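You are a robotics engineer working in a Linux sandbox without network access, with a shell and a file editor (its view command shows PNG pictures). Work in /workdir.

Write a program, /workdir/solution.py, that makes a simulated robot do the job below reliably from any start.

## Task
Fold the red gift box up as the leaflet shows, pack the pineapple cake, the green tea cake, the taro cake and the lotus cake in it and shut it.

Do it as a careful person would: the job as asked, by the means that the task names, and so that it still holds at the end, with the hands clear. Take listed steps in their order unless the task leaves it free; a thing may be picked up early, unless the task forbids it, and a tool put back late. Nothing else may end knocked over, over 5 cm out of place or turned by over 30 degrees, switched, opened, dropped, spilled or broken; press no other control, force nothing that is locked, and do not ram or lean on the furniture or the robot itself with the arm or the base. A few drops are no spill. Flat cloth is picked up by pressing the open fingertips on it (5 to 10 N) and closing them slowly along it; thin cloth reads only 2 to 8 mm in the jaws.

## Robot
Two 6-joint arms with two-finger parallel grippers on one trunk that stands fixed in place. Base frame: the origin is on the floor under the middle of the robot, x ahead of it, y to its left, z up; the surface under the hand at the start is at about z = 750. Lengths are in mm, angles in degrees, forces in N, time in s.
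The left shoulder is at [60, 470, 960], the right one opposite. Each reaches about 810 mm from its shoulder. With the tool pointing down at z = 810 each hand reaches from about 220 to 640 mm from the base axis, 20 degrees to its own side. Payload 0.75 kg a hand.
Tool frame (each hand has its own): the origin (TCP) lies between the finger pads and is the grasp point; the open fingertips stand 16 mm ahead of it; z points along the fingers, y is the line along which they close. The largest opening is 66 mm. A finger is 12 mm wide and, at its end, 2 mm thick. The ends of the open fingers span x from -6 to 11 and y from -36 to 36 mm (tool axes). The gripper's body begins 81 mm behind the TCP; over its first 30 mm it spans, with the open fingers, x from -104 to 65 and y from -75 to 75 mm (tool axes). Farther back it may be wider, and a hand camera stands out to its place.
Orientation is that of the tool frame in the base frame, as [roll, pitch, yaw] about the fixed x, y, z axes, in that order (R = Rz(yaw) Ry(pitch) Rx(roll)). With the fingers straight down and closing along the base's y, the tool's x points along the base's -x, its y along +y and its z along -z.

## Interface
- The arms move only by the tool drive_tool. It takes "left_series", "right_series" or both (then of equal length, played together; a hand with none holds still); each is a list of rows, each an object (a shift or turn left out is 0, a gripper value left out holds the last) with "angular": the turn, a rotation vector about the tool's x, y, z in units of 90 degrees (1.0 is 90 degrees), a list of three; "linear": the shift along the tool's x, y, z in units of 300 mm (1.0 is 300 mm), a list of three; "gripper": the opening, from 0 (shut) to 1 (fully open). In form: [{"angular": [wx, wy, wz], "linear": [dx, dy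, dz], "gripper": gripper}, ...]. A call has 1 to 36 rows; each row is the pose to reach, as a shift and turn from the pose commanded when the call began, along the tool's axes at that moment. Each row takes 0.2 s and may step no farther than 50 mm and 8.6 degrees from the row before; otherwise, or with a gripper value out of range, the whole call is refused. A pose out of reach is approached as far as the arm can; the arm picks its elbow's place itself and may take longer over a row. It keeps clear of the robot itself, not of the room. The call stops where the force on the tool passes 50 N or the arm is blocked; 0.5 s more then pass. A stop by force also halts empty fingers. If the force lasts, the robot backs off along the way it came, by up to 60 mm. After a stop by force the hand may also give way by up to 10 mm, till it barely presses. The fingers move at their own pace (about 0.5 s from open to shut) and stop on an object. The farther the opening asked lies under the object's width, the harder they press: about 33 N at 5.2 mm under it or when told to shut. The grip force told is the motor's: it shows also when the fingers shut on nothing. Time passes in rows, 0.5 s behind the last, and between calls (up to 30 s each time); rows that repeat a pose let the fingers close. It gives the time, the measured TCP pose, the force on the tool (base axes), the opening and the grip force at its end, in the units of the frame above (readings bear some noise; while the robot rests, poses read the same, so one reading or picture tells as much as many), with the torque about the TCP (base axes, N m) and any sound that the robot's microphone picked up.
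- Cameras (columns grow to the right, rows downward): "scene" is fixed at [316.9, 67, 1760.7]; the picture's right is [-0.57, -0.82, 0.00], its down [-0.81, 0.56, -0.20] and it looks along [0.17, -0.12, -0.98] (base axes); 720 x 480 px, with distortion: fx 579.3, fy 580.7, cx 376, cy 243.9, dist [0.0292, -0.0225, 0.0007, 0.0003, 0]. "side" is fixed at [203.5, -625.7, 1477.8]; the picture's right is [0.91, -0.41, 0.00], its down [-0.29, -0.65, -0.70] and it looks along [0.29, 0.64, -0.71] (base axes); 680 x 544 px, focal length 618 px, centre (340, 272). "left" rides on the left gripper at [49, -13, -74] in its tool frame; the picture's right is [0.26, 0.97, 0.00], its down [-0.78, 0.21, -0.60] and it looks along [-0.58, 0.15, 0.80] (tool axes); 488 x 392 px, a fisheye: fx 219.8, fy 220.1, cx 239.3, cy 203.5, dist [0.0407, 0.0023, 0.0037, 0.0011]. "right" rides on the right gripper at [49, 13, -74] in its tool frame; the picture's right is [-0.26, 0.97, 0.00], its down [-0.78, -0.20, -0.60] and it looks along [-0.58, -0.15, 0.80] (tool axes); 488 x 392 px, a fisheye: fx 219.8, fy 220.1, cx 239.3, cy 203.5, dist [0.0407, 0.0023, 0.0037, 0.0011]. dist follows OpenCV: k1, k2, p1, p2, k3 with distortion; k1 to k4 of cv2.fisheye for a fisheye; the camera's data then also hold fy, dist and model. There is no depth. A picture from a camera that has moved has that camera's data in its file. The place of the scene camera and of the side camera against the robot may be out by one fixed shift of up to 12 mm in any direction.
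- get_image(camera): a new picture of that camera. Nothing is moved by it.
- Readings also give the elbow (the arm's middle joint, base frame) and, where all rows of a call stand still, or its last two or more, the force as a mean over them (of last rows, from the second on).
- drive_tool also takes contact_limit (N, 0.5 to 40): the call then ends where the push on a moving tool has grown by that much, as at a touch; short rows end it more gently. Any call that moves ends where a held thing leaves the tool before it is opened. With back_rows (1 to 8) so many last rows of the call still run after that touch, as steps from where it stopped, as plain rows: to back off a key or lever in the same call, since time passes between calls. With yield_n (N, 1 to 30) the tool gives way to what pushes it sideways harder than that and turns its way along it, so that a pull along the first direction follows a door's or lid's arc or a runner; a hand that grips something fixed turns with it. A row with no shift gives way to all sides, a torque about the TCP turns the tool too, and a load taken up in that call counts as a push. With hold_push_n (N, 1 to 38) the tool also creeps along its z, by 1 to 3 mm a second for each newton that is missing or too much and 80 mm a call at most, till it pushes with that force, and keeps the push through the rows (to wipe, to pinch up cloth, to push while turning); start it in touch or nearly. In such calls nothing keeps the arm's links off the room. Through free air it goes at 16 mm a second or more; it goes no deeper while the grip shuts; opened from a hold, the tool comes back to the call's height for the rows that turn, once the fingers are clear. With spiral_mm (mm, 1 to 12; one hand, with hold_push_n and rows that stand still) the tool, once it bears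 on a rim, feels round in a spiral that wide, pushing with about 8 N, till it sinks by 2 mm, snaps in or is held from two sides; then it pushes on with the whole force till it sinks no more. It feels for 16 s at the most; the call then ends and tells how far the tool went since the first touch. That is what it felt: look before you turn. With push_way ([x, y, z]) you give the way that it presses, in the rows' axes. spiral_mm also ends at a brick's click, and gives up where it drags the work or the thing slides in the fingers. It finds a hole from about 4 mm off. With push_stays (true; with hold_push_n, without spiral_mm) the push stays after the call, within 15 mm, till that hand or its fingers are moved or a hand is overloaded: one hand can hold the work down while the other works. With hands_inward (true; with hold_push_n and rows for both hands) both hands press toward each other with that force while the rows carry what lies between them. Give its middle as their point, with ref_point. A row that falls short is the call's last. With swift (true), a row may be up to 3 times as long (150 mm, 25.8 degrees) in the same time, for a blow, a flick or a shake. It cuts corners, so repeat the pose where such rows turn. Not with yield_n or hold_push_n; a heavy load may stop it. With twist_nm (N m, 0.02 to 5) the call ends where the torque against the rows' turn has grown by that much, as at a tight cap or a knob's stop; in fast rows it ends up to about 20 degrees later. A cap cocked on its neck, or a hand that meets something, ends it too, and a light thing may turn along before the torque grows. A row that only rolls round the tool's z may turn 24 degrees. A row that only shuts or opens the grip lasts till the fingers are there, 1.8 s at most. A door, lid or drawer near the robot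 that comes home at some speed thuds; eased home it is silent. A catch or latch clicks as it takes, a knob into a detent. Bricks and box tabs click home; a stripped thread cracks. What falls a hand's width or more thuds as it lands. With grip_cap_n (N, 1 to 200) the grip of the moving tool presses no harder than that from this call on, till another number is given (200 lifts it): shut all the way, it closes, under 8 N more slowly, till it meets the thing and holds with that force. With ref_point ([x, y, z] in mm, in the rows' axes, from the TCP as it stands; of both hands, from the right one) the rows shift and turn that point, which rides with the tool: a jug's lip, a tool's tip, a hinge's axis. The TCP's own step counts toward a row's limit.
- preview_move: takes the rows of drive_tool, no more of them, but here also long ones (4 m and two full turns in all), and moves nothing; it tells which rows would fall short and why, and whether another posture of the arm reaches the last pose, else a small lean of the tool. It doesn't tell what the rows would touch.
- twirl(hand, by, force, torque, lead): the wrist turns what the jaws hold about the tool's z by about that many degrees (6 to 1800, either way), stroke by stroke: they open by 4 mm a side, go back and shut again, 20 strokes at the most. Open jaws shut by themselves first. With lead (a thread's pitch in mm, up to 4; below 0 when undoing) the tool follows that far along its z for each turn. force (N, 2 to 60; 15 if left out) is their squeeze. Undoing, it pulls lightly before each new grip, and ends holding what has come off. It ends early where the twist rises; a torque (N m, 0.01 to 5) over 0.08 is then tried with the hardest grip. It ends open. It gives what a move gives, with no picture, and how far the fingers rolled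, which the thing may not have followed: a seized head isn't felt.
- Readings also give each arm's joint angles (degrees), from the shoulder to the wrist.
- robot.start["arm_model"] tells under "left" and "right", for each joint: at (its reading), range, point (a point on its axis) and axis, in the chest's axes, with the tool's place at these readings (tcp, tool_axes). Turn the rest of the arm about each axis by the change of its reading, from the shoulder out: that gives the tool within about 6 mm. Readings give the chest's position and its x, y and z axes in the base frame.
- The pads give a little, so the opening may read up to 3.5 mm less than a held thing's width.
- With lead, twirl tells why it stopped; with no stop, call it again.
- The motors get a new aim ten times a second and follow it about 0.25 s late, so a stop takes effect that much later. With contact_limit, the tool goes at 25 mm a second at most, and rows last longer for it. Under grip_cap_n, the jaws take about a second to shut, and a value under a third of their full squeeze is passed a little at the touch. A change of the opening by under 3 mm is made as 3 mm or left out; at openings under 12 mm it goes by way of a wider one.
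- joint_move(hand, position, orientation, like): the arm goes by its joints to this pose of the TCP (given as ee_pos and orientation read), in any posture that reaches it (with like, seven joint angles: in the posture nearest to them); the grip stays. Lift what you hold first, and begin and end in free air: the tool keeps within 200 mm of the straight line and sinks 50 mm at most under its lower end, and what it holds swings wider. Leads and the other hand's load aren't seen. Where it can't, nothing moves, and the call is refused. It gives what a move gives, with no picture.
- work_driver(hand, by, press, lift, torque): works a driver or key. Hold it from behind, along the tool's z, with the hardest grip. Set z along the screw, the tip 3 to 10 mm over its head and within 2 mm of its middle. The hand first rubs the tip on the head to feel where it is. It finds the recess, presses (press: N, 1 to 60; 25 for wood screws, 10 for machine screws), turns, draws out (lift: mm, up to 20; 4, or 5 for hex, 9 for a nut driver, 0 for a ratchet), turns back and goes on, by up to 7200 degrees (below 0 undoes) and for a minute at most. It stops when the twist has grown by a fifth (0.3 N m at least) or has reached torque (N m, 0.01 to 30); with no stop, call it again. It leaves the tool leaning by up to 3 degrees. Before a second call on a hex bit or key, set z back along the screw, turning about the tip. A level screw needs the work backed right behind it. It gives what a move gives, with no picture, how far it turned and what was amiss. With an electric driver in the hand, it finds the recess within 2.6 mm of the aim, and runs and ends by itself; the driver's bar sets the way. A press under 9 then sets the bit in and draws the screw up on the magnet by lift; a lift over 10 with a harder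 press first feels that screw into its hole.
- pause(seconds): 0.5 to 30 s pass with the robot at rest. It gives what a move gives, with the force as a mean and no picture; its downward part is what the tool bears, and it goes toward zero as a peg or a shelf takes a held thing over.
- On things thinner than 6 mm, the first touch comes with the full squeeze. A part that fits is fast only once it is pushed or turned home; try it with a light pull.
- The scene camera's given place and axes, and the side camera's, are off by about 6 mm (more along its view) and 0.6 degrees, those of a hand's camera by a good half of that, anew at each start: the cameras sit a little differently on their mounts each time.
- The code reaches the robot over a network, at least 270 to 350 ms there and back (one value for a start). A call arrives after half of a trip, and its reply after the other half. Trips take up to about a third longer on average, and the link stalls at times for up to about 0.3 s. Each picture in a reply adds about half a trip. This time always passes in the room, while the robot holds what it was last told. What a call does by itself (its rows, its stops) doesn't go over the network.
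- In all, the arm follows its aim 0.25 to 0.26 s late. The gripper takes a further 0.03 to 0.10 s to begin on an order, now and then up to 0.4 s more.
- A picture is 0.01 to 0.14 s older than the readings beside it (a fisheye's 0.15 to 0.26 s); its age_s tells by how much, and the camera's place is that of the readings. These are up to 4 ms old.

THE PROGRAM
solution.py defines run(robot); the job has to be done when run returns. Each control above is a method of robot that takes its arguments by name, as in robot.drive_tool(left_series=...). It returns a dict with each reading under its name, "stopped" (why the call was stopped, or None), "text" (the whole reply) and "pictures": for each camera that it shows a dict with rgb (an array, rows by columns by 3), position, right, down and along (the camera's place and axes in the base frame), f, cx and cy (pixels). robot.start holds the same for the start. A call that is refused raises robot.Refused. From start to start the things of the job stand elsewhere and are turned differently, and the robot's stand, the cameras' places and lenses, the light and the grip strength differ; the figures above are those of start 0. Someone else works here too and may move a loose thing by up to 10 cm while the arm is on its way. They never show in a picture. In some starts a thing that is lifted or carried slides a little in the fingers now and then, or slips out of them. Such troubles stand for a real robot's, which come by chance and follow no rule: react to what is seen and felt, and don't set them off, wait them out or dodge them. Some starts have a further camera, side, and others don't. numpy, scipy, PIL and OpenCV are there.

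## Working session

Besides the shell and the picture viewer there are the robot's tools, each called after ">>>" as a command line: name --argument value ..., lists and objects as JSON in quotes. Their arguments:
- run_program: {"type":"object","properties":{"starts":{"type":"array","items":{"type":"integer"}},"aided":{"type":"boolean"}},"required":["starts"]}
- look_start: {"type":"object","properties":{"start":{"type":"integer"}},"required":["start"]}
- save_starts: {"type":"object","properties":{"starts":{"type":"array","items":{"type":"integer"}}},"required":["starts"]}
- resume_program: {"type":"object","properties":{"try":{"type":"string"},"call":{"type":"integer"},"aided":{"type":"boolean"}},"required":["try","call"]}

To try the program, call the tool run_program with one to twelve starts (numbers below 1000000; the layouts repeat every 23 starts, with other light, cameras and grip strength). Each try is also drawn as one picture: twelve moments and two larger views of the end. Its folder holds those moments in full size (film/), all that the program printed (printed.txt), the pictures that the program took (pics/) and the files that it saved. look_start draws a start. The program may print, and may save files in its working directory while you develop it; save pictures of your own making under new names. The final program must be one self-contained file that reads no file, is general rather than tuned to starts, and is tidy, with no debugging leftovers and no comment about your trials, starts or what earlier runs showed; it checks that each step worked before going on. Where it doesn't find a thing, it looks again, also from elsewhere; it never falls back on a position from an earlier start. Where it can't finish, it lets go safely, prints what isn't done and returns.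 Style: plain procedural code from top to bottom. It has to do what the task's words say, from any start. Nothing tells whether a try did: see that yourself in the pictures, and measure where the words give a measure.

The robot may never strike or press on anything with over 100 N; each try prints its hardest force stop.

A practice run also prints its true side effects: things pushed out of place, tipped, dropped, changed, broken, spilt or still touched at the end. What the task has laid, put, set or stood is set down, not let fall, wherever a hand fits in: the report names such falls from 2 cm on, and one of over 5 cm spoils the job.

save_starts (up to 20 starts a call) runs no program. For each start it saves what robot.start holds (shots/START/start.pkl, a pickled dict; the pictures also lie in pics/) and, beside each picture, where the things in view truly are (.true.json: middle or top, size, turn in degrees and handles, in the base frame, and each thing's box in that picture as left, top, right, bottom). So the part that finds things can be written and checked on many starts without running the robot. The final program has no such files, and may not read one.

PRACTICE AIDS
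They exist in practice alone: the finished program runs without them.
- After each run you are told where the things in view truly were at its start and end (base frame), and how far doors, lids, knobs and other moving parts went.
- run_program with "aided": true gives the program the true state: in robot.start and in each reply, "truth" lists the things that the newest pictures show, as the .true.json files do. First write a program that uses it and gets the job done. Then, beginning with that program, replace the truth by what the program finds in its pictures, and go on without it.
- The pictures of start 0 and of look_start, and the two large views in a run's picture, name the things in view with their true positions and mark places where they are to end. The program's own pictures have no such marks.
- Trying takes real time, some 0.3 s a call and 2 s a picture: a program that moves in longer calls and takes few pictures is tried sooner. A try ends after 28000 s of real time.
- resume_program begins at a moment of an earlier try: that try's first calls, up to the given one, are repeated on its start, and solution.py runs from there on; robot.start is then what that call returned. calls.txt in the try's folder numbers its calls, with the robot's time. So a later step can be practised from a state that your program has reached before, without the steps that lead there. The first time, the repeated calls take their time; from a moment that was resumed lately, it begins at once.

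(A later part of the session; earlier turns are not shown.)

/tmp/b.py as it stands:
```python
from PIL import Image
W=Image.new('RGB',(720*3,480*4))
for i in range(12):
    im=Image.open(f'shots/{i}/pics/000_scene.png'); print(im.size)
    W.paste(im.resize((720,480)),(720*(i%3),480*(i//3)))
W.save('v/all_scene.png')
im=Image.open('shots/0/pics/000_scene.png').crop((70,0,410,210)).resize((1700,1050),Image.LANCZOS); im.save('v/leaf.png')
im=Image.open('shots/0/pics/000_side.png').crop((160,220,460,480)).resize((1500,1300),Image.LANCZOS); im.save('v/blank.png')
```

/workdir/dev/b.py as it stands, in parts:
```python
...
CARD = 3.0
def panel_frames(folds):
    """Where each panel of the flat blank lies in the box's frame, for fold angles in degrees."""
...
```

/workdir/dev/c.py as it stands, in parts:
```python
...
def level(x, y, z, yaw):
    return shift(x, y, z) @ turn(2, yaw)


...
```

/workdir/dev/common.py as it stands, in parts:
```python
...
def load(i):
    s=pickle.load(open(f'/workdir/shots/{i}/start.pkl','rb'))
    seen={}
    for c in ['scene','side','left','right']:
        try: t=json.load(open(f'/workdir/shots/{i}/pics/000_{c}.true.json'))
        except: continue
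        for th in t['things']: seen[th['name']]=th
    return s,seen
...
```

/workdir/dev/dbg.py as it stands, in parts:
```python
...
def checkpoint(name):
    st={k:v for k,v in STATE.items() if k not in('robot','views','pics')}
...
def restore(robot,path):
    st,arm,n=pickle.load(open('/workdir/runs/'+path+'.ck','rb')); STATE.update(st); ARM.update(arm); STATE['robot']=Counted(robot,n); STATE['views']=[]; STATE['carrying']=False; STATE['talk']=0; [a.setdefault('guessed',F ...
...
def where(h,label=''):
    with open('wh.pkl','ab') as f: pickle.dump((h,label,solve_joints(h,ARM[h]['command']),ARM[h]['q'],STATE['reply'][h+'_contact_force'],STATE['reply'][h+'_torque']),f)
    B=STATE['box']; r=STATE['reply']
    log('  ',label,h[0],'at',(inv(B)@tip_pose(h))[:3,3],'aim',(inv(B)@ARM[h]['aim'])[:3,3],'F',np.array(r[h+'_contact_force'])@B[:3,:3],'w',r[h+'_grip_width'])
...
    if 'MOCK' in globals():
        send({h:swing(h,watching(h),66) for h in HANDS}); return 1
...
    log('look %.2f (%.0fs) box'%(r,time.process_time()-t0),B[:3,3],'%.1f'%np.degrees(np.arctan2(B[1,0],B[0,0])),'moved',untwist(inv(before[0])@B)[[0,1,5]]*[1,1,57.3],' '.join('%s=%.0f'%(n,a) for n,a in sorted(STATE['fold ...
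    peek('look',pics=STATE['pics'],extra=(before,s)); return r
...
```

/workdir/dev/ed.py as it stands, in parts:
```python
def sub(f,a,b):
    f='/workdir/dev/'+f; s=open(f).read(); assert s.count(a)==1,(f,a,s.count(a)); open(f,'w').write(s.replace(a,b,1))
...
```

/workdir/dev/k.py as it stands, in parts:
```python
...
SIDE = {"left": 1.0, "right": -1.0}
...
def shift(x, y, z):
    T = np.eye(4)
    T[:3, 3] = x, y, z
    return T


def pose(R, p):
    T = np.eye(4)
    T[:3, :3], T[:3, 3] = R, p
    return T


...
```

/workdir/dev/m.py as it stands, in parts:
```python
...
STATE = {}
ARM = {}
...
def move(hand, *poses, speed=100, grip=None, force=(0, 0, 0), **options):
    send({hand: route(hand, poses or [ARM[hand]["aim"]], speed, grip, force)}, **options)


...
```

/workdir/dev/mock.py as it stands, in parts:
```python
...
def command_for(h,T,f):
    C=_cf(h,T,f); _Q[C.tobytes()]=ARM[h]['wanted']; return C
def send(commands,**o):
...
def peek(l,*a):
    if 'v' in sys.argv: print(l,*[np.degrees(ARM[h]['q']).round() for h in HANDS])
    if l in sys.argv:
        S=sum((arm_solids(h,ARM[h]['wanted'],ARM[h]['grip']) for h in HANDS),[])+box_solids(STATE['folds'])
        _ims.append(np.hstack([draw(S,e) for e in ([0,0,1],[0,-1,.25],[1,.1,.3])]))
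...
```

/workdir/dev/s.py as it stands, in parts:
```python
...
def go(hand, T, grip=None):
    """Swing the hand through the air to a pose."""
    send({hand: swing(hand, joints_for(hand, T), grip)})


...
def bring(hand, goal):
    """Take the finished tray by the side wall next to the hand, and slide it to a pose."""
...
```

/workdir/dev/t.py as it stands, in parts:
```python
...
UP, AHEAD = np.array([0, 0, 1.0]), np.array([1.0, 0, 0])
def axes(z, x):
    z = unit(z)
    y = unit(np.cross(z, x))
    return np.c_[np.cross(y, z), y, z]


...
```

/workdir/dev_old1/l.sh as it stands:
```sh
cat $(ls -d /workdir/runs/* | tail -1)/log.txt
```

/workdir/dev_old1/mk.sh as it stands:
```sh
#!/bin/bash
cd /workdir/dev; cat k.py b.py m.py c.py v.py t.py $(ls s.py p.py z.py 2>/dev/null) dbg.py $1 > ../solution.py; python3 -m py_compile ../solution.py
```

```bash
cd /workdir/dev; cat p.py dbg.py mock.py e12.py e13.py mk.sh pk.sh l.sh ed.py
```

```text
# ---------------------------------------------------------------- the cakes

FACES = [(54.0, 33.0, 22.0), (54.0, 22.0, 33.0), (33.0, 22.0, 54.0)]


def patch(pic, frame, half):
    """Logarithm of the picture on a frame's xy plane, one cell a millimetre."""
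    X, Y = np.mgrid[-half:half + 1, -half:half + 1]
    at = project(pic, apply(inv(pic["pose"]) @ frame, np.stack([X, Y, 0 * X], -1))).astype(np.float32)
    return np.log(cv2.remap(redness(pic)[1], at[..., 0], at[..., 1], cv2.INTER_LINEAR, borderMode=cv2.BORDER_REPLICATE) + 0.1)


def fit_face(pic, xy, size, reach=22):
    """The best match of a carton's top face near a place: sharpness of its four edges, and its pose."""
    a, b, half = int(size[0]), int(size[1]), reach + 32

    def match(yaw):
        frame = level(*xy, STATE["box"][2, 3] + size[2], np.radians(yaw))
        image = cv2.GaussianBlur(patch(pic, frame, half), (0, 0), 0.8)
        ends = np.linalg.norm(cv2.blur(np.gradient(image, axis=0), (b - 4 | 1, 1)), axis=2)
        sides = np.linalg.norm(cv2.blur(np.gradient(image, axis=1), (1, a - 4 | 1)), axis=2)
        edges = [np.roll(ends, k, 0) for k in (a // 2, a // 2 - a)] + [np.roll(sides, k, 1) for k in (b // 2, b // 2 - b)]
        score = (4 / np.sum(1 / (np.array(edges) + 1e-6), 0))[32:-32, 32:-32]
        i, j = np.unravel_index(np.argmax(score), score.shape)
        return score[i, j], yaw, frame @ shift(i - reach + a % 2 / 2, j - reach + b % 2 / 2, 0)

    yaw = max(map(match, range(0, 180, 5)), key=lambda found: found[0])[1]
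    return max(map(match, range(yaw - 3, yaw + 4)), key=lambda found: found[0])[::2]


def tint(pic, top, size):
    """Colour of a top face against the table round it: red and blue over green, and brightness."""
    image = patch(pic, top, 55)
    a, b = int(size[0] / 2) - 3, int(size[1] / 2) - 3
    ring = np.vstack([image[0], image[-1], image[:, 0], image[:, -1]])
    table = np.median(ring[ring.min(1) >= np.median(ring.min(1))], 0)
    r, g, b = np.mean(image[55 - a:56 + a, 55 - b:56 + b], (0, 1)) - table
    return np.array([r - g, b - g, g])


TINTS = {"pineapple": (0.16, -0.92), "green tea": (-0.29, -0.38), "taro": (0.16, 0.33), "lotus": (0.06, -0.045)}


def check_cake(pic, name, xy, reach=22):
    """The named cake's top face and size near a place in a picture; None if it isn't there."""
    found = []
    for size in FACES:
        sharpness, top = fit_face(pic, xy, size, reach)
        colour = tint(pic, top, size)
        odd = np.log(complex(*colour[:2]) / complex(*TINTS[name]) + 1e-9)
        if sharpness > 0.015 and abs(odd.real) < 1.1 and abs(odd.imag) < 0.55 and colour[2] > -1.1:
            found.append((sharpness * (1 if size == FACES[0] else 0.6), top, size))
    return max(found, key=lambda face: face[0])[1:] if found else None


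def spot_cakes(pics):
    """For each cake, the places where the pictures agree on a blot of its tint, the likeliest first."""
    sums, count = dict.fromkeys(TINTS, 0), 0.3
    for pic in pics:
        red, even = (from_above(pic, image, STATE["box"][2, 3] + 18, 3.0) for image in redness(pic))
        seen = even.max(2) > 0.35
        card = cv2.dilate(cv2.erode(np.uint8(red > 0.2), np.ones((4, 4))), np.ones((11, 11))) > 0
        chroma = np.log((even[..., ::2] + 0.1) / (even[..., 1:2] + 0.1)) * (seen & ~card)[..., None]
        table = [cv2.medianBlur(np.uint8(np.clip(128 + 400 * chroma[..., k], 0, 255)), 35) / 400 - 0.32 for k in (0, 1)]
        for name, colour in TINTS.items():
            share = (chroma[..., 0] - table[0] + 1j * (chroma[..., 1] - table[1])) / complex(*colour)
            blot = np.clip(share.real - 0.7 * np.abs(share.imag), -1, 1) * (seen & ~card) * np.where(np.abs(share) < 6, 1, -1)
            sums[name] += seen * (cv2.blur(blot, (11, 11)) - 2 * np.abs(cv2.blur(blot, (35, 35))))
        count += seen
    places = {}
    for name in TINTS:
        score = cv2.GaussianBlur(sums[name] / count, (0, 0), 1.5)
        peaks = np.argwhere((score == cv2.dilate(score, np.ones((21, 21)))) & (score > 0.1))
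        places[name] = [3.0 * at - [0, 750] for at in sorted(peaks, key=lambda at: -score[tuple(at)])[:4]]
    return places


def find_cakes(names):
    """Look the table over, from other places if need be, till the named cakes are found."""
    pics, missing = [], list(names)
    for waists in ((35, 0), (-20, 55), (15, 70)):
        for waist in waists:
            for hands in ([HANDS] if waist < 40 else [HANDS[:1], HANDS[1:]]):
                rows = {hand: swing(hand, np.r_[np.radians(waist) * (hand in hands), HOME[1:]], 66) for hand in HANDS}
                send({hand: rows[hand] + rows[hand][-1:] for hand in HANDS})
                pics += [snap(name) for name in hands + tuple(STATE["fixed"])]
        places = spot_cakes(pics)
        for name in list(missing):
            for xy in places[name]:
                fits = []
                for pic in pics[::-1]:
                    fit = check_cake(pic, name, xy, 14)
                    if fit and any(fit[1] == size and abs(top[:2, 0] @ fit[0][:2, 0]) > 0.98 and
                                   np.linalg.norm((top - fit[0])[:2, 3]) < 9 for top, size in fits):
                        STATE["cakes"][name] = fit
                        missing.remove(name)
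                        break
                    fits += [fit] if fit else []
                if name not in missing:
                    break
        if not missing:
            return pics
    raise Trouble("not found: " + ", ".join(missing))


def choose_grasp(top, size, packing):
    """The hand and the fingertips' pose on a cake; for packing upright and on its ends."""
    choices = []
    for hand in HANDS:
        for quarter in (1, 3) if packing else range(4):
            for tilt in (0,) if packing else (0, 15, -15, 30, -30, 40, -40):
                grasp = shift(0, 0, -5) @ turn(2, quarter * np.pi / 2) @ turn(1, np.radians(180 + tilt)) @ shift(0, 0, 5 if packing else 9)
                T = top @ grasp
                if (all(reachable(hand, shift(6, -6 * SIDE[hand], z) @ T) for z in (0, 45)) and reachable(hand, T @ shift(0, 0, -80))
                        and apply(T, HAND_CORNERS[HAND_CORNERS[:, 2] < 0])[:, 2].min() > STATE["box"][2, 3] + 32):
                    q = joints_for(hand, T)
                    choices.append((abs(tilt) / 15 + quarter % 2 + abs(q[5]) / 2 - SIDE[hand] * top[1, 3] / 100, hand, grasp))
    return min(choices, key=lambda choice: choice[0])[1:] if choices else None


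def pick(name, packing):
    """Go over a cake, look at it from there, and take it gently; gives the hand and its grasp."""
    for _ in range(5):
        top, size = STATE["cakes"][name]
        choice = choose_grasp(top, size, packing)
        if choice is None:
            raise Trouble("the %s cake is out of reach" % name)
        hand, grasp = choice
        above = top @ grasp @ shift(0, 0, -80)
        send({hand: swing(hand, joints_for(hand, above), 66), other(hand): swing(other(hand), HOME)})
        settle(hand, 2)
        fit = check_cake(snap(hand), name, top[:2, 3])
        if fit is None:
            find_cakes([name])
            continue
        STATE["cakes"][name] = fit
        seen = fit[0] @ turn(2, np.pi * (fit[0][:2, 0] @ top[:2, 0] < 0))
        if fit[1] == size and np.linalg.norm((seen - top)[:2, 3]) < 12 and seen[:2, 0] @ top[:2, 0] > 0.97:
            break
    else:
        raise Trouble("the %s cake doesn't stay in its place" % name)
    move(hand, seen @ grasp @ shift(0, 0, -28))
    settle(hand)
    move(hand, seen @ grasp, speed=40)
    settle(hand)
    move(hand, grip=0, grip_cap_n=4.5)
    STATE["carrying"] = hand, seen @ grasp
    move(hand, shift(0, 0, 34) @ seen @ grasp, speed=60)
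    if abs(STATE["reply"][hand + "_grip_width"] - np.abs(grasp[:2, 1]) @ size[:2]) > 6:
        raise Trouble("the %s cake isn't in the fingers" % name)
    return hand, grasp


def in_the_way(xy, margin=0):
    """Whether a cake there would be met by the blank on its way, or by the hands at work."""
    start, goal = (apply(T, [0, 42, 0])[:2] for T in (STATE["box"], STATE["bench"]))
    return min(np.linalg.norm(np.linspace(start, goal, 12) - xy, axis=1) - np.linspace(265, 290, 12)) < margin


def park(name):
    """Set a cake down on a free place beside the work, within easy reach."""
    hand, grasp = pick(name, False)
    start, size = ARM[hand]["aim"] @ inv(grasp), STATE["cakes"][name][1]
    others = [top[:2, 3] for key, (top, _) in STATE["cakes"].items() if key != name]
    spots = [np.array([x, SIDE[hand] * y]) for x in range(340, 521, 30) for y in range(300, 581, 35)]
    spots = [xy for xy in spots if not in_the_way(xy, 15) and on_table(xy, 60) and all(np.linalg.norm(xy - p) > 105 for p in others)]
    for xy in sorted(spots, key=lambda xy: xy[0] + abs(xy[1])):
        for spin in np.radians([0, 30, -30, 60, -60, 90, -90, 120, -120]):
            path = [shift(*(t * (xy - start[:2, 3])), 0) @ start @ turn(2, t * spin) for t in np.linspace(0, 1, 9)]
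            goal = shift(0, 0, -34) @ path[-1]
            if all(reachable(hand, T @ grasp) for T in path + [goal]) and reachable(hand, goal @ grasp @ shift(0, 0, -65)):
                move(hand, *[T @ grasp for T in path], speed=140)
                move(hand, goal @ grasp, speed=40)
                STATE["cakes"][name], STATE["carrying"] = (goal, size), None
                return release(hand, 66)
    move(hand, shift(0, 0, -34) @ start @ grasp, speed=40)
    raise Trouble("there is no free place for the %s cake" % name)


def pack(name, u, v):
    """Set a cake down on the floor of the box."""
    if choose_grasp(*STATE["cakes"][name], True) is None:
        park(name)
    hand = choose_grasp(*STATE["cakes"][name], True)[0]
    goal = level(STATE["bench"][0, 3] + 10, 45 * SIDE[hand], STATE["box"][2, 3], np.pi / 2)
    if not reachable(hand, tool([u - 12 * SIDE[hand], v, 90], -UP, [0, 1, 0])):
        bring(hand, goal)
        look()
    hand, grasp = pick(name, True)
    size = STATE["cakes"][name][1]
    goals = [STATE["box"] @ level(u, v, CARD + size[2], yaw) @ grasp for yaw in (0, np.pi)]
    goal = min(goals, key=lambda T: T[0, 0])
    over = shift(0, 0, 70) @ goal
    near = shift(0, SIDE[hand] * 190 - (goal - STATE["box"])[1, 3], 0)
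    move(hand, *straight(hand, near @ shift(0, 0, 32) @ goal), near @ over, over, speed=140)
    settle(hand)
    move(hand, shift(0, 0, 26) @ goal, speed=60)
    settle(hand)
    move(hand, goal, speed=30)
    STATE["cakes"][name], STATE["carrying"] = (goal @ inv(grasp), size), None
    move(hand, grip=size[0] + 7)
    move(hand, shift(0, 0, 20) @ goal, speed=40)
    move(hand, over, near @ over, grip_cap_n=200)

# ---- debug helpers
import pickle, time, traceback
def log(*a):
    with open('log.txt','a') as f: print(*a,file=f)
np.set_printoptions(suppress=True,linewidth=200,precision=1)
SHORT={'front wall':'front','back wall':'back','lid':'lid','tuck flap':'tuck'}
for _s,_n in (('right','+'),('left','-')):
    for _a,_b in (('outer wall','outer'),('wall top','top'),('inner wall','inner'),('front ear','fear'),('back ear','bear'),('lid wing','wing')): SHORT[_s+' '+_a]=_b+_n
class Counted:
    def __init__(s,r,n=0): s.r=r; s.n=n; s.start=r.start; s.truth={}; s.Refused=getattr(r,"Refused",KeyError)
    def __getattr__(s,k):
        def f(**kw):
            s.n+=1; r=getattr(s.r,k)(**kw)
            if k in('drive_tool','joint_move','pause'):
                for l in r['text'].splitlines():
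                    if not l.startswith(('clock','left_','right_','chest','left joints allow','right joints allow')): log('   !',s.n,l)
            if k=='get_image':
                for t in r.get('truth',[]): s.truth[t['name']]=t
            return r
        return f
def checkpoint(name):
    st={k:v for k,v in STATE.items() if k not in('robot','views','pics')}
    pickle.dump((st,ARM,STATE['robot'].n),open(name+'.ck','wb')); name.isdigit() or log("CHECKPOINT",name,"call",STATE["robot"].n)
def restore(robot,path):
    st,arm,n=pickle.load(open('/workdir/runs/'+path+'.ck','rb')); STATE.update(st); ARM.update(arm); STATE['robot']=Counted(robot,n); STATE['views']=[]; STATE['carrying']=False; STATE['talk']=0; [a.setdefault('guessed',False) for a in ARM.values()]
_k=[0]; _last={}
def peek(label,cams=('left','right','scene','side'),pics=None,extra=None):
    rb=STATE['robot']; ims=[]
    if not pics: rb.truth={}; pics=[snap(c) for c in cams if c in HANDS or c in STATE['fixed']]
    pics=[{k:v for k,v in p.items() if k not in('red','even','votes')} for p in pics]
    for p in pics:
        im=p['rgb']; c=p['name']
        if c not in HANDS:
            m=apply(inv(p['pose'])@STATE['box'],[0,30,50]); u=project(p,m); s=400/(p['f']*400/m[2])
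            im=cv2.warpAffine(im,np.array([[s,0,240-s*u[0]],[0,s,196-s*u[1]]]),(480,392),flags=cv2.INTER_CUBIC)
        ims.append((255*(im/255.)**0.7).astype(np.uint8))
    im=np.ascontiguousarray(np.hstack(ims)); cv2.putText(im,'%d %s'%(_k[0],label),(5,20),0,0.7,(0,0,255),2)
    cv2.imwrite('pk%02d.png'%_k[0],im[...,::-1])
    T=rb.truth; b=T.get('red gift box')
    pickle.dump((pics,T,{k:v for k,v in STATE.items() if k in('box','folds')},{h:(tip_pose(h),ARM[h]['q'],ARM[h]['grip']) for h in HANDS},extra),open('pk%02d.pkl'%_k[0],'wb'))
    log('#%d %s:'%(_k[0],label),' '.join('%s=%.0f'%x for x in sorted((SHORT[n[13:]],t['now']) for n,t in T.items() if 'now' in t and abs(t['now']-_last.get(n,0))>1.5)), '| box',b and '%d %d %d %d t%d'%(*b['centre'],b['yaw'],b['tilt'])); _k[0]+=1
    _last.update({n:t['now'] for n,t in T.items() if 'now' in t and abs(t['now']-_last.get(n,0))>1.5})
def where(h,label=''):
    with open('wh.pkl','ab') as f: pickle.dump((h,label,solve_joints(h,ARM[h]['command']),ARM[h]['q'],STATE['reply'][h+'_contact_force'],STATE['reply'][h+'_torque']),f)
    B=STATE['box']; r=STATE['reply']
    log('  ',label,h[0],'at',(inv(B)@tip_pose(h))[:3,3],'aim',(inv(B)@ARM[h]['aim'])[:3,3],'F',np.array(r[h+'_contact_force'])@B[:3,:3],'w',r[h+'_grip_width'])
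def run(robot):
    try: main(robot)
    except Exception: log(traceback.format_exc()); print('EXC')
_look=look
def look(*s):
    if 'MOCK' in globals():
        send({h:swing(h,watching(h),66) for h in HANDS}); return 1
    rb=STATE['robot']; rb.truth={}; before=(STATE['box'],dict(STATE['folds'])); t0=time.process_time(); r=_look(*s); B=STATE['box']
    log('look %.2f (%.0fs) box'%(r,time.process_time()-t0),B[:3,3],'%.1f'%np.degrees(np.arctan2(B[1,0],B[0,0])),'moved',untwist(inv(before[0])@B)[[0,1,5]]*[1,1,57.3],' '.join('%s=%.0f'%(n,a) for n,a in sorted(STATE['folds'].items()) if abs(a)>2))
    peek('look',pics=STATE['pics'],extra=(before,s)); return r
_send0=send
def send(commands,**o):
    k=STATE.get('talk')
    if not k: return _send0(commands,**o)
    n=max(map(len,commands.values()))
    for i in range(0,n,k):
        _send0({h:r[min(i,len(r)-1):i+k] for h,r in commands.items()},**o)
        for h in commands: where(h)
        if STATE.get('cams'): peek('t',STATE['cams'])
def traced(f,show=lambda r:''):
    def g(*a,**k):
        r=f(*a,**k); log('>',f.__name__,*[x for x in a if isinstance(x,str)],show(r),'call',STATE['robot'].n); return r
    g.__name__=f.__name__; return g
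_attempt=attempt
def attempt(step,*a):
    def f(*a):
        try: step(*a)
        except Exception as e: log('TROUBLE',e,[x.name+':%d'%x.lineno for x in traceback.extract_tb(e.__traceback__)[1:]]); peek('trouble'); raise
    f.__name__=step.__name__
    checkpoint('%d'%STATE['robot'].n); log(">>",STATE["robot"].n,step.__name__,*[x for x in a if isinstance(x,str)])
    return _attempt(f,*a)
survey=traced(survey,str)
def cake_err(name,fit):
    t=STATE['robot'].truth.get(name+' cake')
    if not fit: return 'None'
    if not t: return str(fit[0][:2,3])
    return '%s err %s %.0f %s'%(fit[0][:2,3].round(),fit[0][:2,3]-t['centre'][:2],(np.degrees(np.arctan2(fit[0][1,0],fit[0][0,0]))-t['yaw']+90)%180-90,'' if fit[1]==FACES[0] else fit[1])
def lean(p): return {k:v for k,v in p.items() if k not in('red','even','votes')}
_find_cakes=find_cakes
def find_cakes(names):
    t=time.process_time(); pics=_find_cakes(names)
    log('found (%.0fs, %d pics)'%(time.process_time()-t,len(pics)),*[n[0]+cake_err(n,STATE['cakes'][n]) for n in names])
    pickle.dump(([lean(p) for p in pics],STATE['box'],STATE['robot'].truth),open('over%d.pkl'%STATE['robot'].n,'wb')); return pics
_check_cake=check_cake
def check_cake(pic,name,xy,reach=22):
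    r=_check_cake(pic,name,xy,reach)
    if reach==22:
        log('  near',name,cake_err(name,r)); pickle.dump((lean(pic),name,xy,STATE['box'],STATE['robot'].truth),open('near%d.pkl'%STATE['robot'].n,'wb'))
    return r
import os,sys
os.makedirs('/tmp/mock',exist_ok=True); os.chdir('/tmp/mock')
exec(open('/workdir/solution.py').read()); exec(open('/workdir/dev/geo.py').read())
MOCK=True
class Mock:
    start={}
    def drive_tool(s,**k): return {'stopped':None,'text':''}
    pause=drive_tool
def note(r):
    for h in HANDS: ARM[h]['q']=ARM[h]['wanted']; r[h+'_contact_force']=[0,0,0]; r[h+'_grip_width']=max(2,ARM[h]['grip'])
    STATE['reply']=r
    return r
_send=send; _cf=command_for; _Q={}; _ims=[]
def command_for(h,T,f):
    C=_cf(h,T,f); _Q[C.tobytes()]=ARM[h]['wanted']; return C
def send(commands,**o):
    n=max(map(len,commands.values())); worst={}
    for i in sorted(set(range(0,n,2))|{n-1}):
        S={}
        for h in HANDS:
            if h in commands: C,g=commands[h][min(i,len(commands[h])-1)]; S[h]=arm_solids(h,_Q[C.tobytes()],g)
            else: S[h]=arm_solids(h,ARM[h]['wanted'],ARM[h]['grip'])
        res={'hands':(gap(S['left'],S['right']),10)}
        for h in commands:
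            res['plat '+h]=(gap(S[h],PLAT),25)
            body=[s for s in S[h] if not s[0].startswith('fing')]
            res['table '+h]=(min((round(apply(T,s[0])[:,2].min()-STATE['box'][2,3]),k) for k,T,s in body),26)
            res['box '+h]=(gap(body,box_solids(STATE['folds'])),5)
            if any(f.name in('look','go') for f in traceback.extract_stack()): res['fing '+h]=(gap(S[h],box_solids(STATE['folds'])),10)
        for k,(g,lim) in res.items():
            if g[0]<lim and g<worst.get(k,(1e9,)): worst[k]=g+(f'{i+1}/{n}',)
    if worst: print('  WARN',[f'{f.name}:{f.lineno}' for f in traceback.extract_stack()[1:-1] if f.name not in('move',)],worst)
    _send(commands,**o)
log=print; checkpoint=lambda n:0; where=lambda *a:0
def peek(l,*a):
    if 'v' in sys.argv: print(l,*[np.degrees(ARM[h]['q']).round() for h in HANDS])
    if l in sys.argv:
        S=sum((arm_solids(h,ARM[h]['wanted'],ARM[h]['grip']) for h in HANDS),[])+box_solids(STATE['folds'])
        _ims.append(np.hstack([draw(S,e) for e in ([0,0,1],[0,-1,.25],[1,.1,.3])]))
try: main(Mock()); print('mock ok')
except Exception: print(traceback.format_exc()[-900:])
if _ims: cv2.imwrite('/workdir/v/mock.png',np.vstack(_ims))
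def main(robot):
    begin(Counted(robot))
    find_blank()
    clear_bench(); log('bench',STATE['bench'][:3,3]); checkpoint('clear')
    look()
    slide_blank(STATE['bench']); checkpoint('W')
    raise_walls()
    for h,n in zip(HANDS,'+-'): fold_ears(h,n)
    for h,n in zip(HANDS,'+-'): fold_side(h,n)
    checkpoint('built')
    pack_cakes()
    checkpoint('packed')
def main(robot):
    restore(robot,'047_start21/built')
    press_tops(); look()
    pack_cakes()
    checkpoint('packed')
#!/bin/bash
cd /workdir/dev; cat k.py b.py m.py c.py v.py t.py $(ls -U s.py p.py l.py z.py 2>/dev/null) dbg.py $1 > ../solution.py; python3 -m py_compile ../solution.py
#!/bin/bash
# pk.sh [run] idx... : stack peek pictures into v/m.png
python3 - "$@" <<'P'
import sys,glob,cv2,numpy as np
a=sys.argv[1:]; run=sorted(glob.glob('/workdir/runs/*'))[-1]
if a and '_' in a[0]: run='/workdir/runs/'+a.pop(0)
fs=[f'{run}/pk{int(i):02d}.png' for i in a] or sorted(glob.glob(run+'/pk*.png'))
rows=[[]]
for f in fs:
    im=cv2.imread(f)
    if im is None: continue
    if sum(i.shape[1] for i in rows[-1])+im.shape[1]>1960: rows.append([])
    rows[-1].append(im)
rows=[np.hstack(r) for r in rows]; w=max(r.shape[1] for r in rows)
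cv2.imwrite('/workdir/v/m.png',np.vstack([np.pad(r,((0,0),(0,w-r.shape[1]),(0,0))) for r in rows]))
P
for d in $(ls -d /workdir/runs/* | tail -${1:-1}); do echo "== $(basename $d)"; cut -c1-230 $d/log.txt | grep -v "^  File\|^ *[~^][~^]"; done
def sub(f,a,b):
    f='/workdir/dev/'+f; s=open(f).read(); assert s.count(a)==1,(f,a,s.count(a)); open(f,'w').write(s.replace(a,b,1))
def fn(f,name,new):
    import re
    f='/workdir/dev/'+f; s=open(f).read(); a=s.index('def %s('%name); m=re.search(r'\n\n\n',s[a:]); b=a+m.start()+1 if m else len(s)
    open(f,'w').write(s[:a]+new.strip('\n')+'\n'+s[b:] if new else s[:a-2]+s[b:])
```

```bash
cd /workdir/dev; cat geo.py; cat common.py; ls /workdir /workdir/v | head -80; ./l.sh | tail -30
```

```text
from scipy.spatial import ConvexHull
import itertools, functools
def _box(x,y,z): return np.array(list(itertools.product(x,y,z)),float)
def _solid(V):
    H=ConvexHull(V); pts=[]
    for s in H.simplices:
        for a,b in ((0,1),(1,2),(0,2)):
            pts+=list(np.linspace(V[s[a]],V[s[b]],2+int(np.linalg.norm(V[s[a]]-V[s[b]])/7)))
    return V,np.unique(H.equations.round(4),axis=0),np.unique(np.round(pts),axis=0),H
@functools.lru_cache(None)
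def hand_parts(h,g):
    P={'bar':_box((-30,22),(-75,75),(-132,-97)),'d405':_box((-107,-62),(-22,22),(-152,-108)),'stem':_box((-62,-20),(-12,12),(-140,-110)),
       'fish':_box((38,63),(-14*SIDE[h]-12,-14*SIDE[h]+12),(-112,-85)),'motor':_box((-24,24),(-30,30),(-232,-130))}
    for s in (1,-1):
        P['fing%+d'%s]=np.vstack([_box(x,(s*g/2,s*(g/2+t)),(z,)) for x,t,z in (((-5.5,5.5),2,0),((-28,25),19,-58),((-25,22),24,-97))])
    return {k:_solid(v) for k,v in P.items()}
FOREARM=_solid(_box((-22,22),(-30,30),(0,305)))
def arm_solids(h,q,g):
    T=tip_pose(h,q); out=[(k,T,s) for k,s in hand_parts(h,round(g)).items()]
    out.append(('fore',ARM[h]['base']@links(h,q+ARM[h]['offsets'])[3],FOREARM)); return out
PSOL={n:_solid(np.array([[u,v,z] for u,v in p[4] for z in (0,3)],float)) for n,p in PANELS.items()}
def box_solids(folds): return [(n,STATE['box']@F,PSOL[n]) for n,F in panel_frames(folds).items()]
PLAT=[('plat',np.eye(4),_solid(_box((100,200),(-550,550),(800,835))))]
def gap1(a,b):
    T=inv(b[1])@a[1]
    ca,cb=a[2][0].mean(0),b[2][0].mean(0)
    d=np.linalg.norm(apply(T,ca)-cb)-np.linalg.norm(a[2][0]-ca,axis=1).max()-np.linalg.norm(b[2][0]-cb,axis=1).max()
    if d>30: return d
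    return min((apply(T,a[2][2])@b[2][1][:,:3].T+b[2][1][:,3]).max(1).min(),(apply(inv(T),b[2][2])@a[2][1][:,:3].T+a[2][1][:,3]).max(1).min())
def gap(A,B): return min((round(gap1(a,b)),a[0],b[0]) for a in A for b in B)
def draw(solids,eye,size=480,span=560):
    B=STATE['box']; z=-unit(eye); x=unit(np.cross(z,[0,0,1]) if abs(z[2])<.99 else [1,0,0]); V=inv(B@pose(np.c_[x,np.cross(z,x),z],[0,20,80]))
    im=np.full((size,size,3),235,np.uint8); zb=np.full((size,size),1e9); Y,X=np.mgrid[:size,:size]
    for n,T,s in solids:
        P=apply(V@T,s[0])*size/span+[size/2,size/2,0]; col=np.array((60,60,230) if n in PANELS else (230,160,60) if n=='d405' else (60,200,60) if n=='fish' else (150,150,150))
        for tri in s[3].simplices:
            t=P[tri]; nn=np.cross(t[1]-t[0],t[2]-t[0])
            if abs(nn[2])<1e-3: continue
            m=np.zeros((size,size),np.uint8); cv2.fillConvexPoly(m,np.round(t[:,:2]).astype(np.int32),1)
            i=np.nonzero(m); d=np.clip(t[0,2]-(nn[0]*(i[1]-t[0,0])+nn[1]*(i[0]-t[0,1]))/nn[2],t[:,2].min(),t[:,2].max()); k=d<zb[i]
            zb[i[0][k],i[1][k]]=d[k]; im[i[0][k],i[1][k]]=col*(.45+.55*abs(unit(nn)@unit([.4,.6,1])))
    im[np.abs(cv2.Laplacian(np.minimum(zb,1e3),-1))>8]=0
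    return im
import pickle, json, numpy as np, cv2
def load(i):
    s=pickle.load(open(f'/workdir/shots/{i}/start.pkl','rb'))
    seen={}
    for c in ['scene','side','left','right']:
        try: t=json.load(open(f'/workdir/shots/{i}/pics/000_{c}.true.json'))
        except: continue
        for th in t['things']: seen[th['name']]=th
    return s,seen
def project(p,P):
    d=np.asarray(P,float)-np.asarray(p['position'])
    x,y,z=d@np.asarray(p['right']),d@np.asarray(p['down']),d@np.asarray(p['along'])
    fy=p.get('fy',p['f']); k=p.get('dist')
    if p.get('model')=='fisheye':
        r=np.hypot(x,y)+1e-9; t=np.arctan2(r,z); t2=t*t
        td=t*(1+k[0]*t2+k[1]*t2**2+k[2]*t2**3+k[3]*t2**4); a,b=x/r*td,y/r*td
    else:
        a,b=x/z,y/z
        if k is not None:
            r2=a*a+b*b; g=1+k[0]*r2+k[1]*r2**2+k[4]*r2**3
            a,b=a*g+2*k[2]*a*b+k[3]*(r2+2*a*a), b*g+k[2]*(r2+2*b*b)+2*k[3]*a*b
    return np.stack([p['cx']+p['f']*a,p['cy']+fy*b],-1)
/workdir:
__pycache__
dev
dev_old1
pics
runs
shots
solution.py
start0
v

/workdir/v:
all_scene.png
blank.png
c.png
leaf.png
m.png
top.png
== 048_start21
look 0.70 (0s) box [417.9 -40.5 746.5] 90.6 moved [0.9 0.8 0.1] back=91 bear+=79 bear-=90 fear+=79 fear-=89 front=91 inner+=90 inner-=90 lid=-44 outer+=90 outer-=91 top+=90 top-=90
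#0 look: bear+=90 bear-=90 inner+=92 inner-=86 lid=-44 outer+=90 outer-=90 top+=87 top-=93 | box 417 -37 748 91 t0
>> 449 pack taro
  near taro [ 339. -371.] err [-3.6 -2. ] 0 
look 0.68 (0s) box [418.6 -43.9 746.5] 90.0 moved [-3.4 -0.6 -0.6] back=91 bear+=79 bear-=88 fear+=79 fear-=86 front=91 inner+=90 inner-=90 lid=-44 outer+=90 outer-=90 top+=90 top-=90
#1 look:  | box 418 -40 748 91 t0
>> 478 pack lotus
  near lotus [ 437. -315.] err [-2.6 -2.9] -1 
look 0.64 (0s) box [418.2 -46.8 746.5] 90.1 moved [-2.9  0.3  0.1] back=90 bear+=79 bear-=87 fear+=79 fear-=84 front=91 inner+=90 inner-=90 lid=-44 outer+=90 outer-=90 top+=90 top-=90
#2 look:  | box 417 -43 748 91 t0
>> 500 pack pineapple
look 0.66 (0s) box [360.8  45.2 746.5] 89.6 moved [ 0.2 -0.8 -0.4] back=90 bear+=77 bear-=85 fear+=76 fear-=84 front=92 inner+=90 inner-=90 lid=-44 outer+=90 outer-=91 top+=90 top-=90
#3 look: inner+=95 top+=84 | box 359 48 748 90 t0
  near pineapple [338. 333.] err [ 3.8 -2.6] -1 
look 0.63 (0s) box [361.3  49.3 746.5] 89.9 moved [ 4.  -0.5  0.3] back=90 bear+=77 bear-=84 fear+=77 fear-=81 front=92 inner+=90 inner-=90 lid=-44 outer+=90 outer-=91 top+=90 top-=90
#4 look:  | box 359 52 748 91 t0
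>> 542 pack green tea
  near green tea [456. 334.] err [ 1.6 -4.9] -1 
look 0.59 (0s) box [360.7  51.9 746.5] 89.7 moved [ 2.6  0.7 -0.2] back=90 bear+=77 bear-=85 fear+=76 fear-=85 front=92 inner+=90 inner-=90 lid=-44 outer+=90 outer-=91 top+=90 top-=90
#5 look:  | box 358 55 748 90 t0
CHECKPOINT packed call 573
```

View /workdir/v/leaf.png

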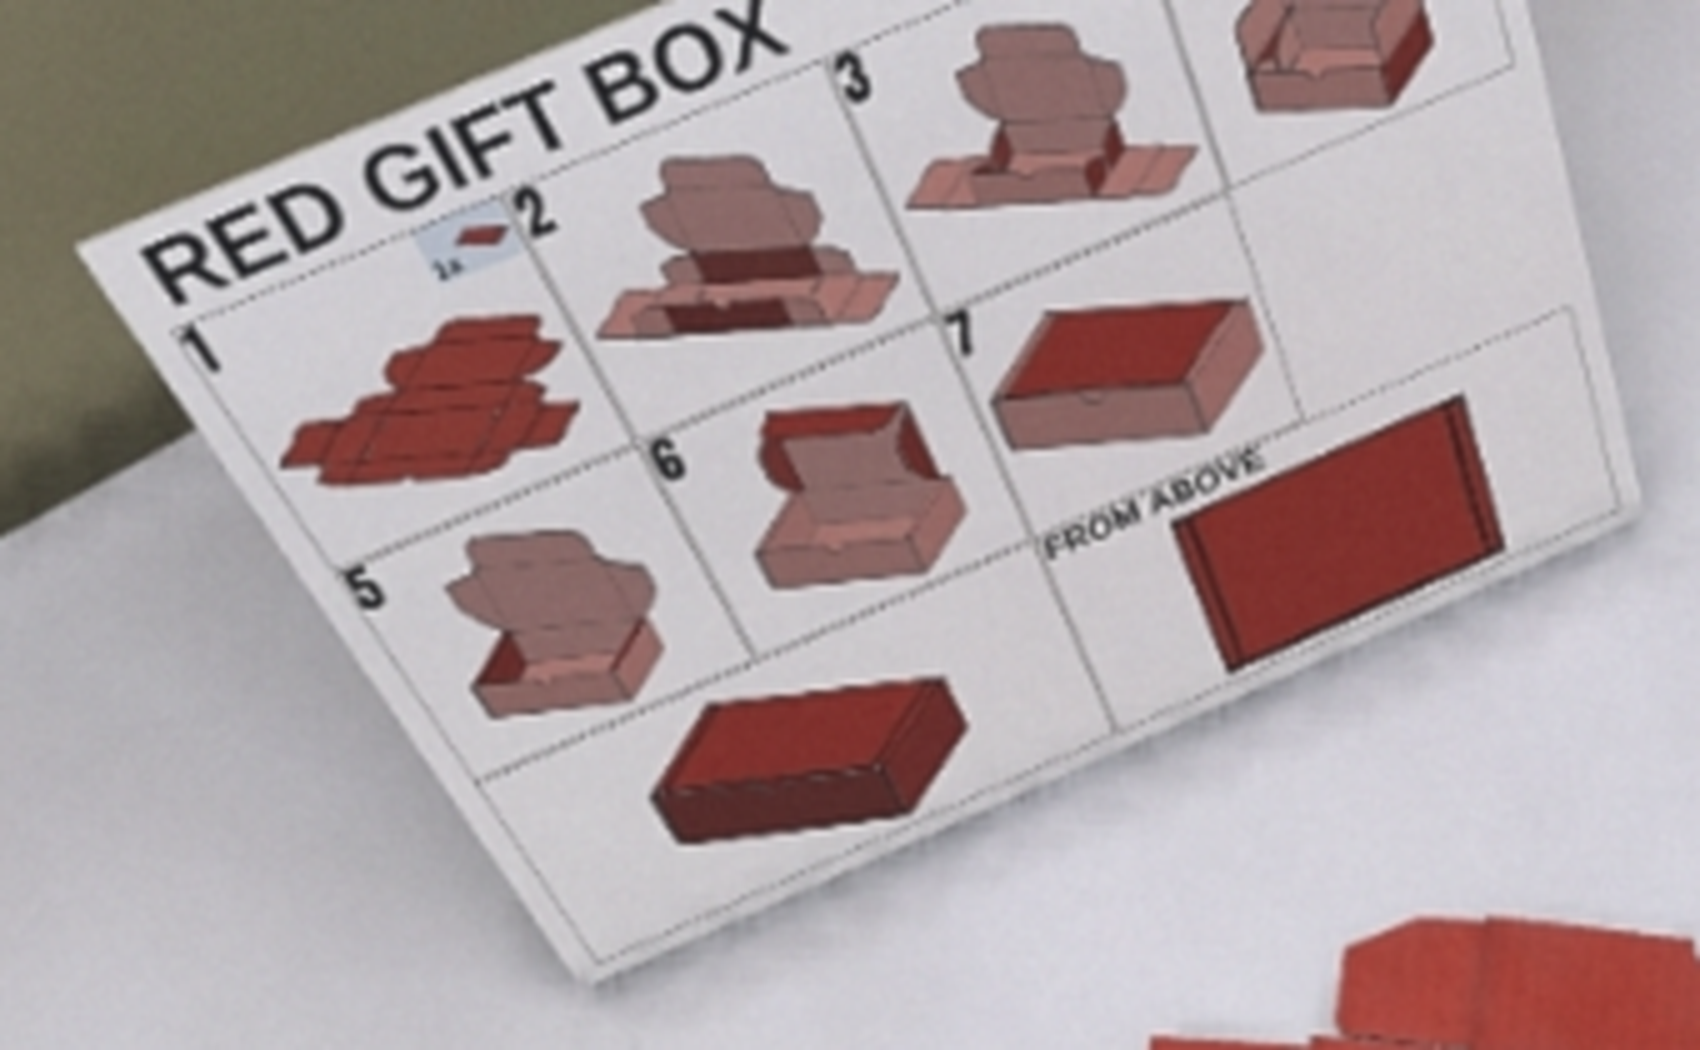

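```bash
cd /workdir; dev/pk.sh 5; python3 - <<'P'
import json
t=json.load(open('/workdir/shots/21/pics/000_scene.true.json'))
for th in t['things']: print({k:v for k,v in th.items() if k!='box'})
print([k for k in t if k!='things'])
P
```

```text
{'name': 'red gift box', 'centre': [356.0, 37.0, 748.0], 'size': [176.0, 108.0, 3.0], 'yaw': -89.0, 'tilt': 0, 'foot_top_z': [746.0, 749.0]}
{'name': 'pineapple cake', 'centre': [311.0, 292.0, 757.0], 'size': [54.0, 33.0, 22.0], 'yaw': -75.0, 'tilt': 0, 'foot_top_z': [746.0, 768.0]}
{'name': 'red gift box inside', 'top': [360.0, 37.0, 749.0], 'size': [132.0, 81.0], 'yaw': -89.0}
{'name': 'green tea cake', 'centre': [508.0, 267.0, 757.0], 'size': [54.0, 33.0, 22.0], 'yaw': 103.0, 'tilt': 0, 'foot_top_z': [746.0, 768.0]}
{'name': 'taro cake', 'centre': [426.0, -216.0, 757.0], 'size': [54.0, 33.0, 22.0], 'yaw': -149.0, 'tilt': 0, 'foot_top_z': [746.0, 768.0]}
{'name': 'lotus cake', 'centre': [440.0, -312.0, 757.0], 'size': [54.0, 33.0, 22.0], 'yaw': -125.0, 'tilt': 0, 'foot_top_z': [746.0, 768.0]}
{'name': 'red gift box right inner wall', 'centre': [360.0, -137.0, 748.0], 'handles': [[360.0, -155.0, 748.0]], 'moves': 'turns', 'axis': [-1.0, -0.02, 0.0], 'pivot': [359.0, -111.0, 748.0], 'now': 0.0, 'shut_open': [90.0, 0.0]}
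{'name': 'red gift box right wall top', 'centre': [359.0, -108.0, 748.0], 'moves': 'turns', 'axis': [-1.0, -0.02, 0.0], 'pivot': [359.0, -104.0, 748.0], 'now': 0.0, 'shut_open': [90.0, 0.0]}
{'name': 'red gift box right outer wall', 'centre': [359.0, -78.0, 748.0], 'moves': 'turns', 'axis': [-1.0, -0.02, 0.0], 'pivot': [358.0, -51.0, 748.0], 'now': -0.0, 'shut_open': [90.0, 0.0]}
{'name': 'red gift box right front ear', 'centre': [280.0, -73.0, 748.0], 'handles': [[284.0, -91.0, 748.0]], 'moves': 'turns', 'axis': [-1.0, -0.02, 0.0], 'pivot': [277.0, -50.0, 748.0], 'now': -0.0, 'shut_open': [90.0, 0.0]}
{'name': 'red gift box right back ear', 'centre': [438.0, -70.0, 748.0], 'handles': [[434.0, -88.0, 748.0]], 'moves': 'turns', 'axis': [-1.0, -0.02, 0.0], 'pivot': [439.0, -46.0, 748.0], 'now': 0.0, 'shut_open': [90.0, 0.0]}
{'name': 'red gift box front wall', 'centre': [276.0, 35.0, 748.0], 'moves': 'turns', 'axis': [-0.02, 1.0, 0.0], 'pivot': [302.0, 36.0, 748.0], 'now': 0.0, 'shut_open': [90.0, 0.0]}
{'name': 'red gift box left front ear', 'centre': [275.0, 144.0, 748.0], 'handles': [[278.0, 162.0, 748.0]], 'moves': 'turns', 'axis': [1.0, 0.02, 0.0], 'pivot': [273.0, 120.0, 748.0], 'now': -0.0, 'shut_open': [90.0, 0.0]}
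{'name': 'red gift box left outer wall', 'centre': [354.0, 152.0, 748.0], 'moves': 'turns', 'axis': [1.0, 0.02, 0.0], 'pivot': [354.0, 125.0, 748.0], 'now': -0.0, 'shut_open': [90.0, 0.0]}
{'name': 'red gift box left wall top', 'centre': [353.0, 182.0, 748.0], 'moves': 'turns', 'axis': [1.0, 0.02, 0.0], 'pivot': [353.0, 178.0, 748.0], 'now': 0.0, 'shut_open': [90.0, 0.0]}
{'name': 'red gift box left inner wall', 'centre': [353.0, 211.0, 748.0], 'handles': [[352.0, 229.0, 748.0]], 'moves': 'turns', 'axis': [1.0, 0.02, 0.0], 'pivot': [353.0, 185.0, 748.0], 'now': 0.0, 'shut_open': [90.0, 0.0]}
['time_s']
```

```bash
cd /workdir/dev; cat > l.py <<'E'


# ---------------------------------------------------------------- the lid

def astride(hand, lid, u, v, off=0.0, slant=25):
    """The fingertips on either side of the lid's plane, coming from the hand's own side, with the lid at an angle."""
    s, a = SIDE[hand], np.radians(slant)
    return (STATE["box"] @ panel_frames({"back": 90, "lid": lid})["lid"]
            @ pose(axes([-s * np.cos(a), -np.sin(a), 0], [0, -1, 0]), [s * u, v, CARD / 2 + off]))


def take_lid(hand):
    """Pinch the lid across its flat wing, stand it upright and hold it down."""
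    lid = STATE["folds"]["lid"]
    T = astride(hand, lid, 55, 152)
    go(hand, shift(0, 0, 50) @ T @ shift(0, 0, -100), 50)
    move(hand, T @ shift(0, 0, -90), T)
    move(hand, grip=0)
    move(hand, *[astride(hand, a, 55, 152) for a in np.linspace(lid, 0, 6)], speed=70, force=-10 * UP)
    STATE["folds"]["lid"] = 0


def flatten(hand, name):
    """Lead a flap of the upright lid round its crease with one finger, and squeeze it flat against the lid."""
    def at(angle, radius=32):
        a = np.radians(angle)
        x, off = radius * np.cos(a) + 3.5 * np.sin(a), radius * np.sin(a) - 4 * np.cos(a)
        grip = 42 if angle < 100 else off + 8
        place = (25, 211.4 + x, off - grip / 2, 70) if name == "tuck" else (77 + x, 167, off - grip / 2)
        return astride(hand, 0, *place), grip

    start = STATE["folds"].get(name, 0) - 25
    go(hand, shift(0, 0, 40) @ at(start, 70)[0], 42)
    move(hand, at(start, 70)[0], at(start)[0])
    rows = []
    for angle in np.linspace(start, 175, 24):
        T, grip = at(angle)
        push = (STATE["box"] @ panel_frames({"back": 90, name: angle})[name])[:3, 2]
        rows.append((command_for(hand, T, 3 * push), grip))
    send({hand: rows})
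    move(hand, at(180)[0] @ shift(0, 0, 0), grip=0)
    STATE["folds"][name] = 92
    return at
E
cat > e14.py <<'E'
def main(robot):
    restore(robot,'048_start21/packed')
    bring('left',level(415,0,STATE['box'][2,3],np.pi/2)); look()
    checkpoint('mid')
    take_lid('right'); where('right'); peek('lid',('left','scene'))
    checkpoint('held')
    at=flatten('left','tuck'); where('left'); where('right'); peek('tuck',('right','scene'))
    move('left',at(150)[0],grip=30); move('left',at(100)[0],at(80,50)[0],grip=42); peek('tuck2',('right','scene'))
    at=flatten('left','wing+'); where('left'); where('right'); peek('wing',('left','scene'))
    move('right',grip=30); move('right',ARM['right']['aim']@shift(0,0,-90))
    move('left',force=-10*UP)
    at=flatten('right','wing-'); where('left'); where('right'); peek('wing2')
    checkpoint('both')
E
./mk.sh e14.py; python3 mock.py v lid tuck wing wing2
```

```text
  WARN ['main:1511', 'take_lid:1233'] {'plat right': (12, 'bar', 'plat', '5/10')}
  WARN ['main:1511', 'take_lid:1234'] {'plat right': (16, 'bar', 'plat', '2/2')}
Traceback (most recent call last):
  File "/workdir/dev/mock.py", line 40, in <module>
    try: main(Mock()); print('mock ok')
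         ~~~~^^^^^^^^
  File "<string>", line 1511, in main
  File "<string>", line 1235, in take_lid
  File "<string>", line 377, in move
  File "<string>", line 372, in route
  File "/workdir/dev/mock.py", line 15, in command_for
    C=_cf(h,T,f); _Q[C.tobytes()]=ARM[h]['wanted']; return C
  File "<string>", line 312, in command_for
  File "<string>", line 286, in joints_for
Trouble: a place is out of the right hand's reach [ 42.6  28.8 125.5 132.7  47.9 172.9]
```

```bash
cd /workdir/dev; python3 - <<'E'
from ed import *
sub('l.py',"0], [0, -1, 0]), [s * u","0], [0, 1, 0]), [s * u")
sub('l.py',"""    go(hand, shift(0, 0, 50) @ T @ shift(0, 0, -100), 50)
    move(hand, T @ shift(0, 0, -90), T)
""","""    go(hand, astride(hand, lid, 150, 160), 50)
    move(hand, astride(hand, lid, 55, 152))
""")
sub('l.py',"    T = astride(hand, lid, 55, 152)\n","")
sub('e14.py',"415","430")
E
./mk.sh e14.py; python3 mock.py v lid tuck wing wing2
```

```text
lid [ 16.  16. 120.  91.  62.  29.] [ 36.  33. 112. 102.  49.  40.]
tuck [ 49.  31.  80.  17.  57. 131.] [ 36.  33. 112. 102.  49.  40.]
tuck2 [ 46.  32.  69.  16.  67. 132.] [ 36.  33. 112. 102.  49.  40.]
  WARN ['main:1514', 'flatten:1248', 'go:773'] {'fing left': (-1, 'fing-1', 'tuck', '1/7')}
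wing [ 35.  31. 111. 103.  51.  41.] [ 36.  33. 112. 102.  49.  40.]
wing2 [ 35.  31. 111. 103.  51.  41.] [ 38.  31. 111. 101.  47.  44.]
mock ok
```

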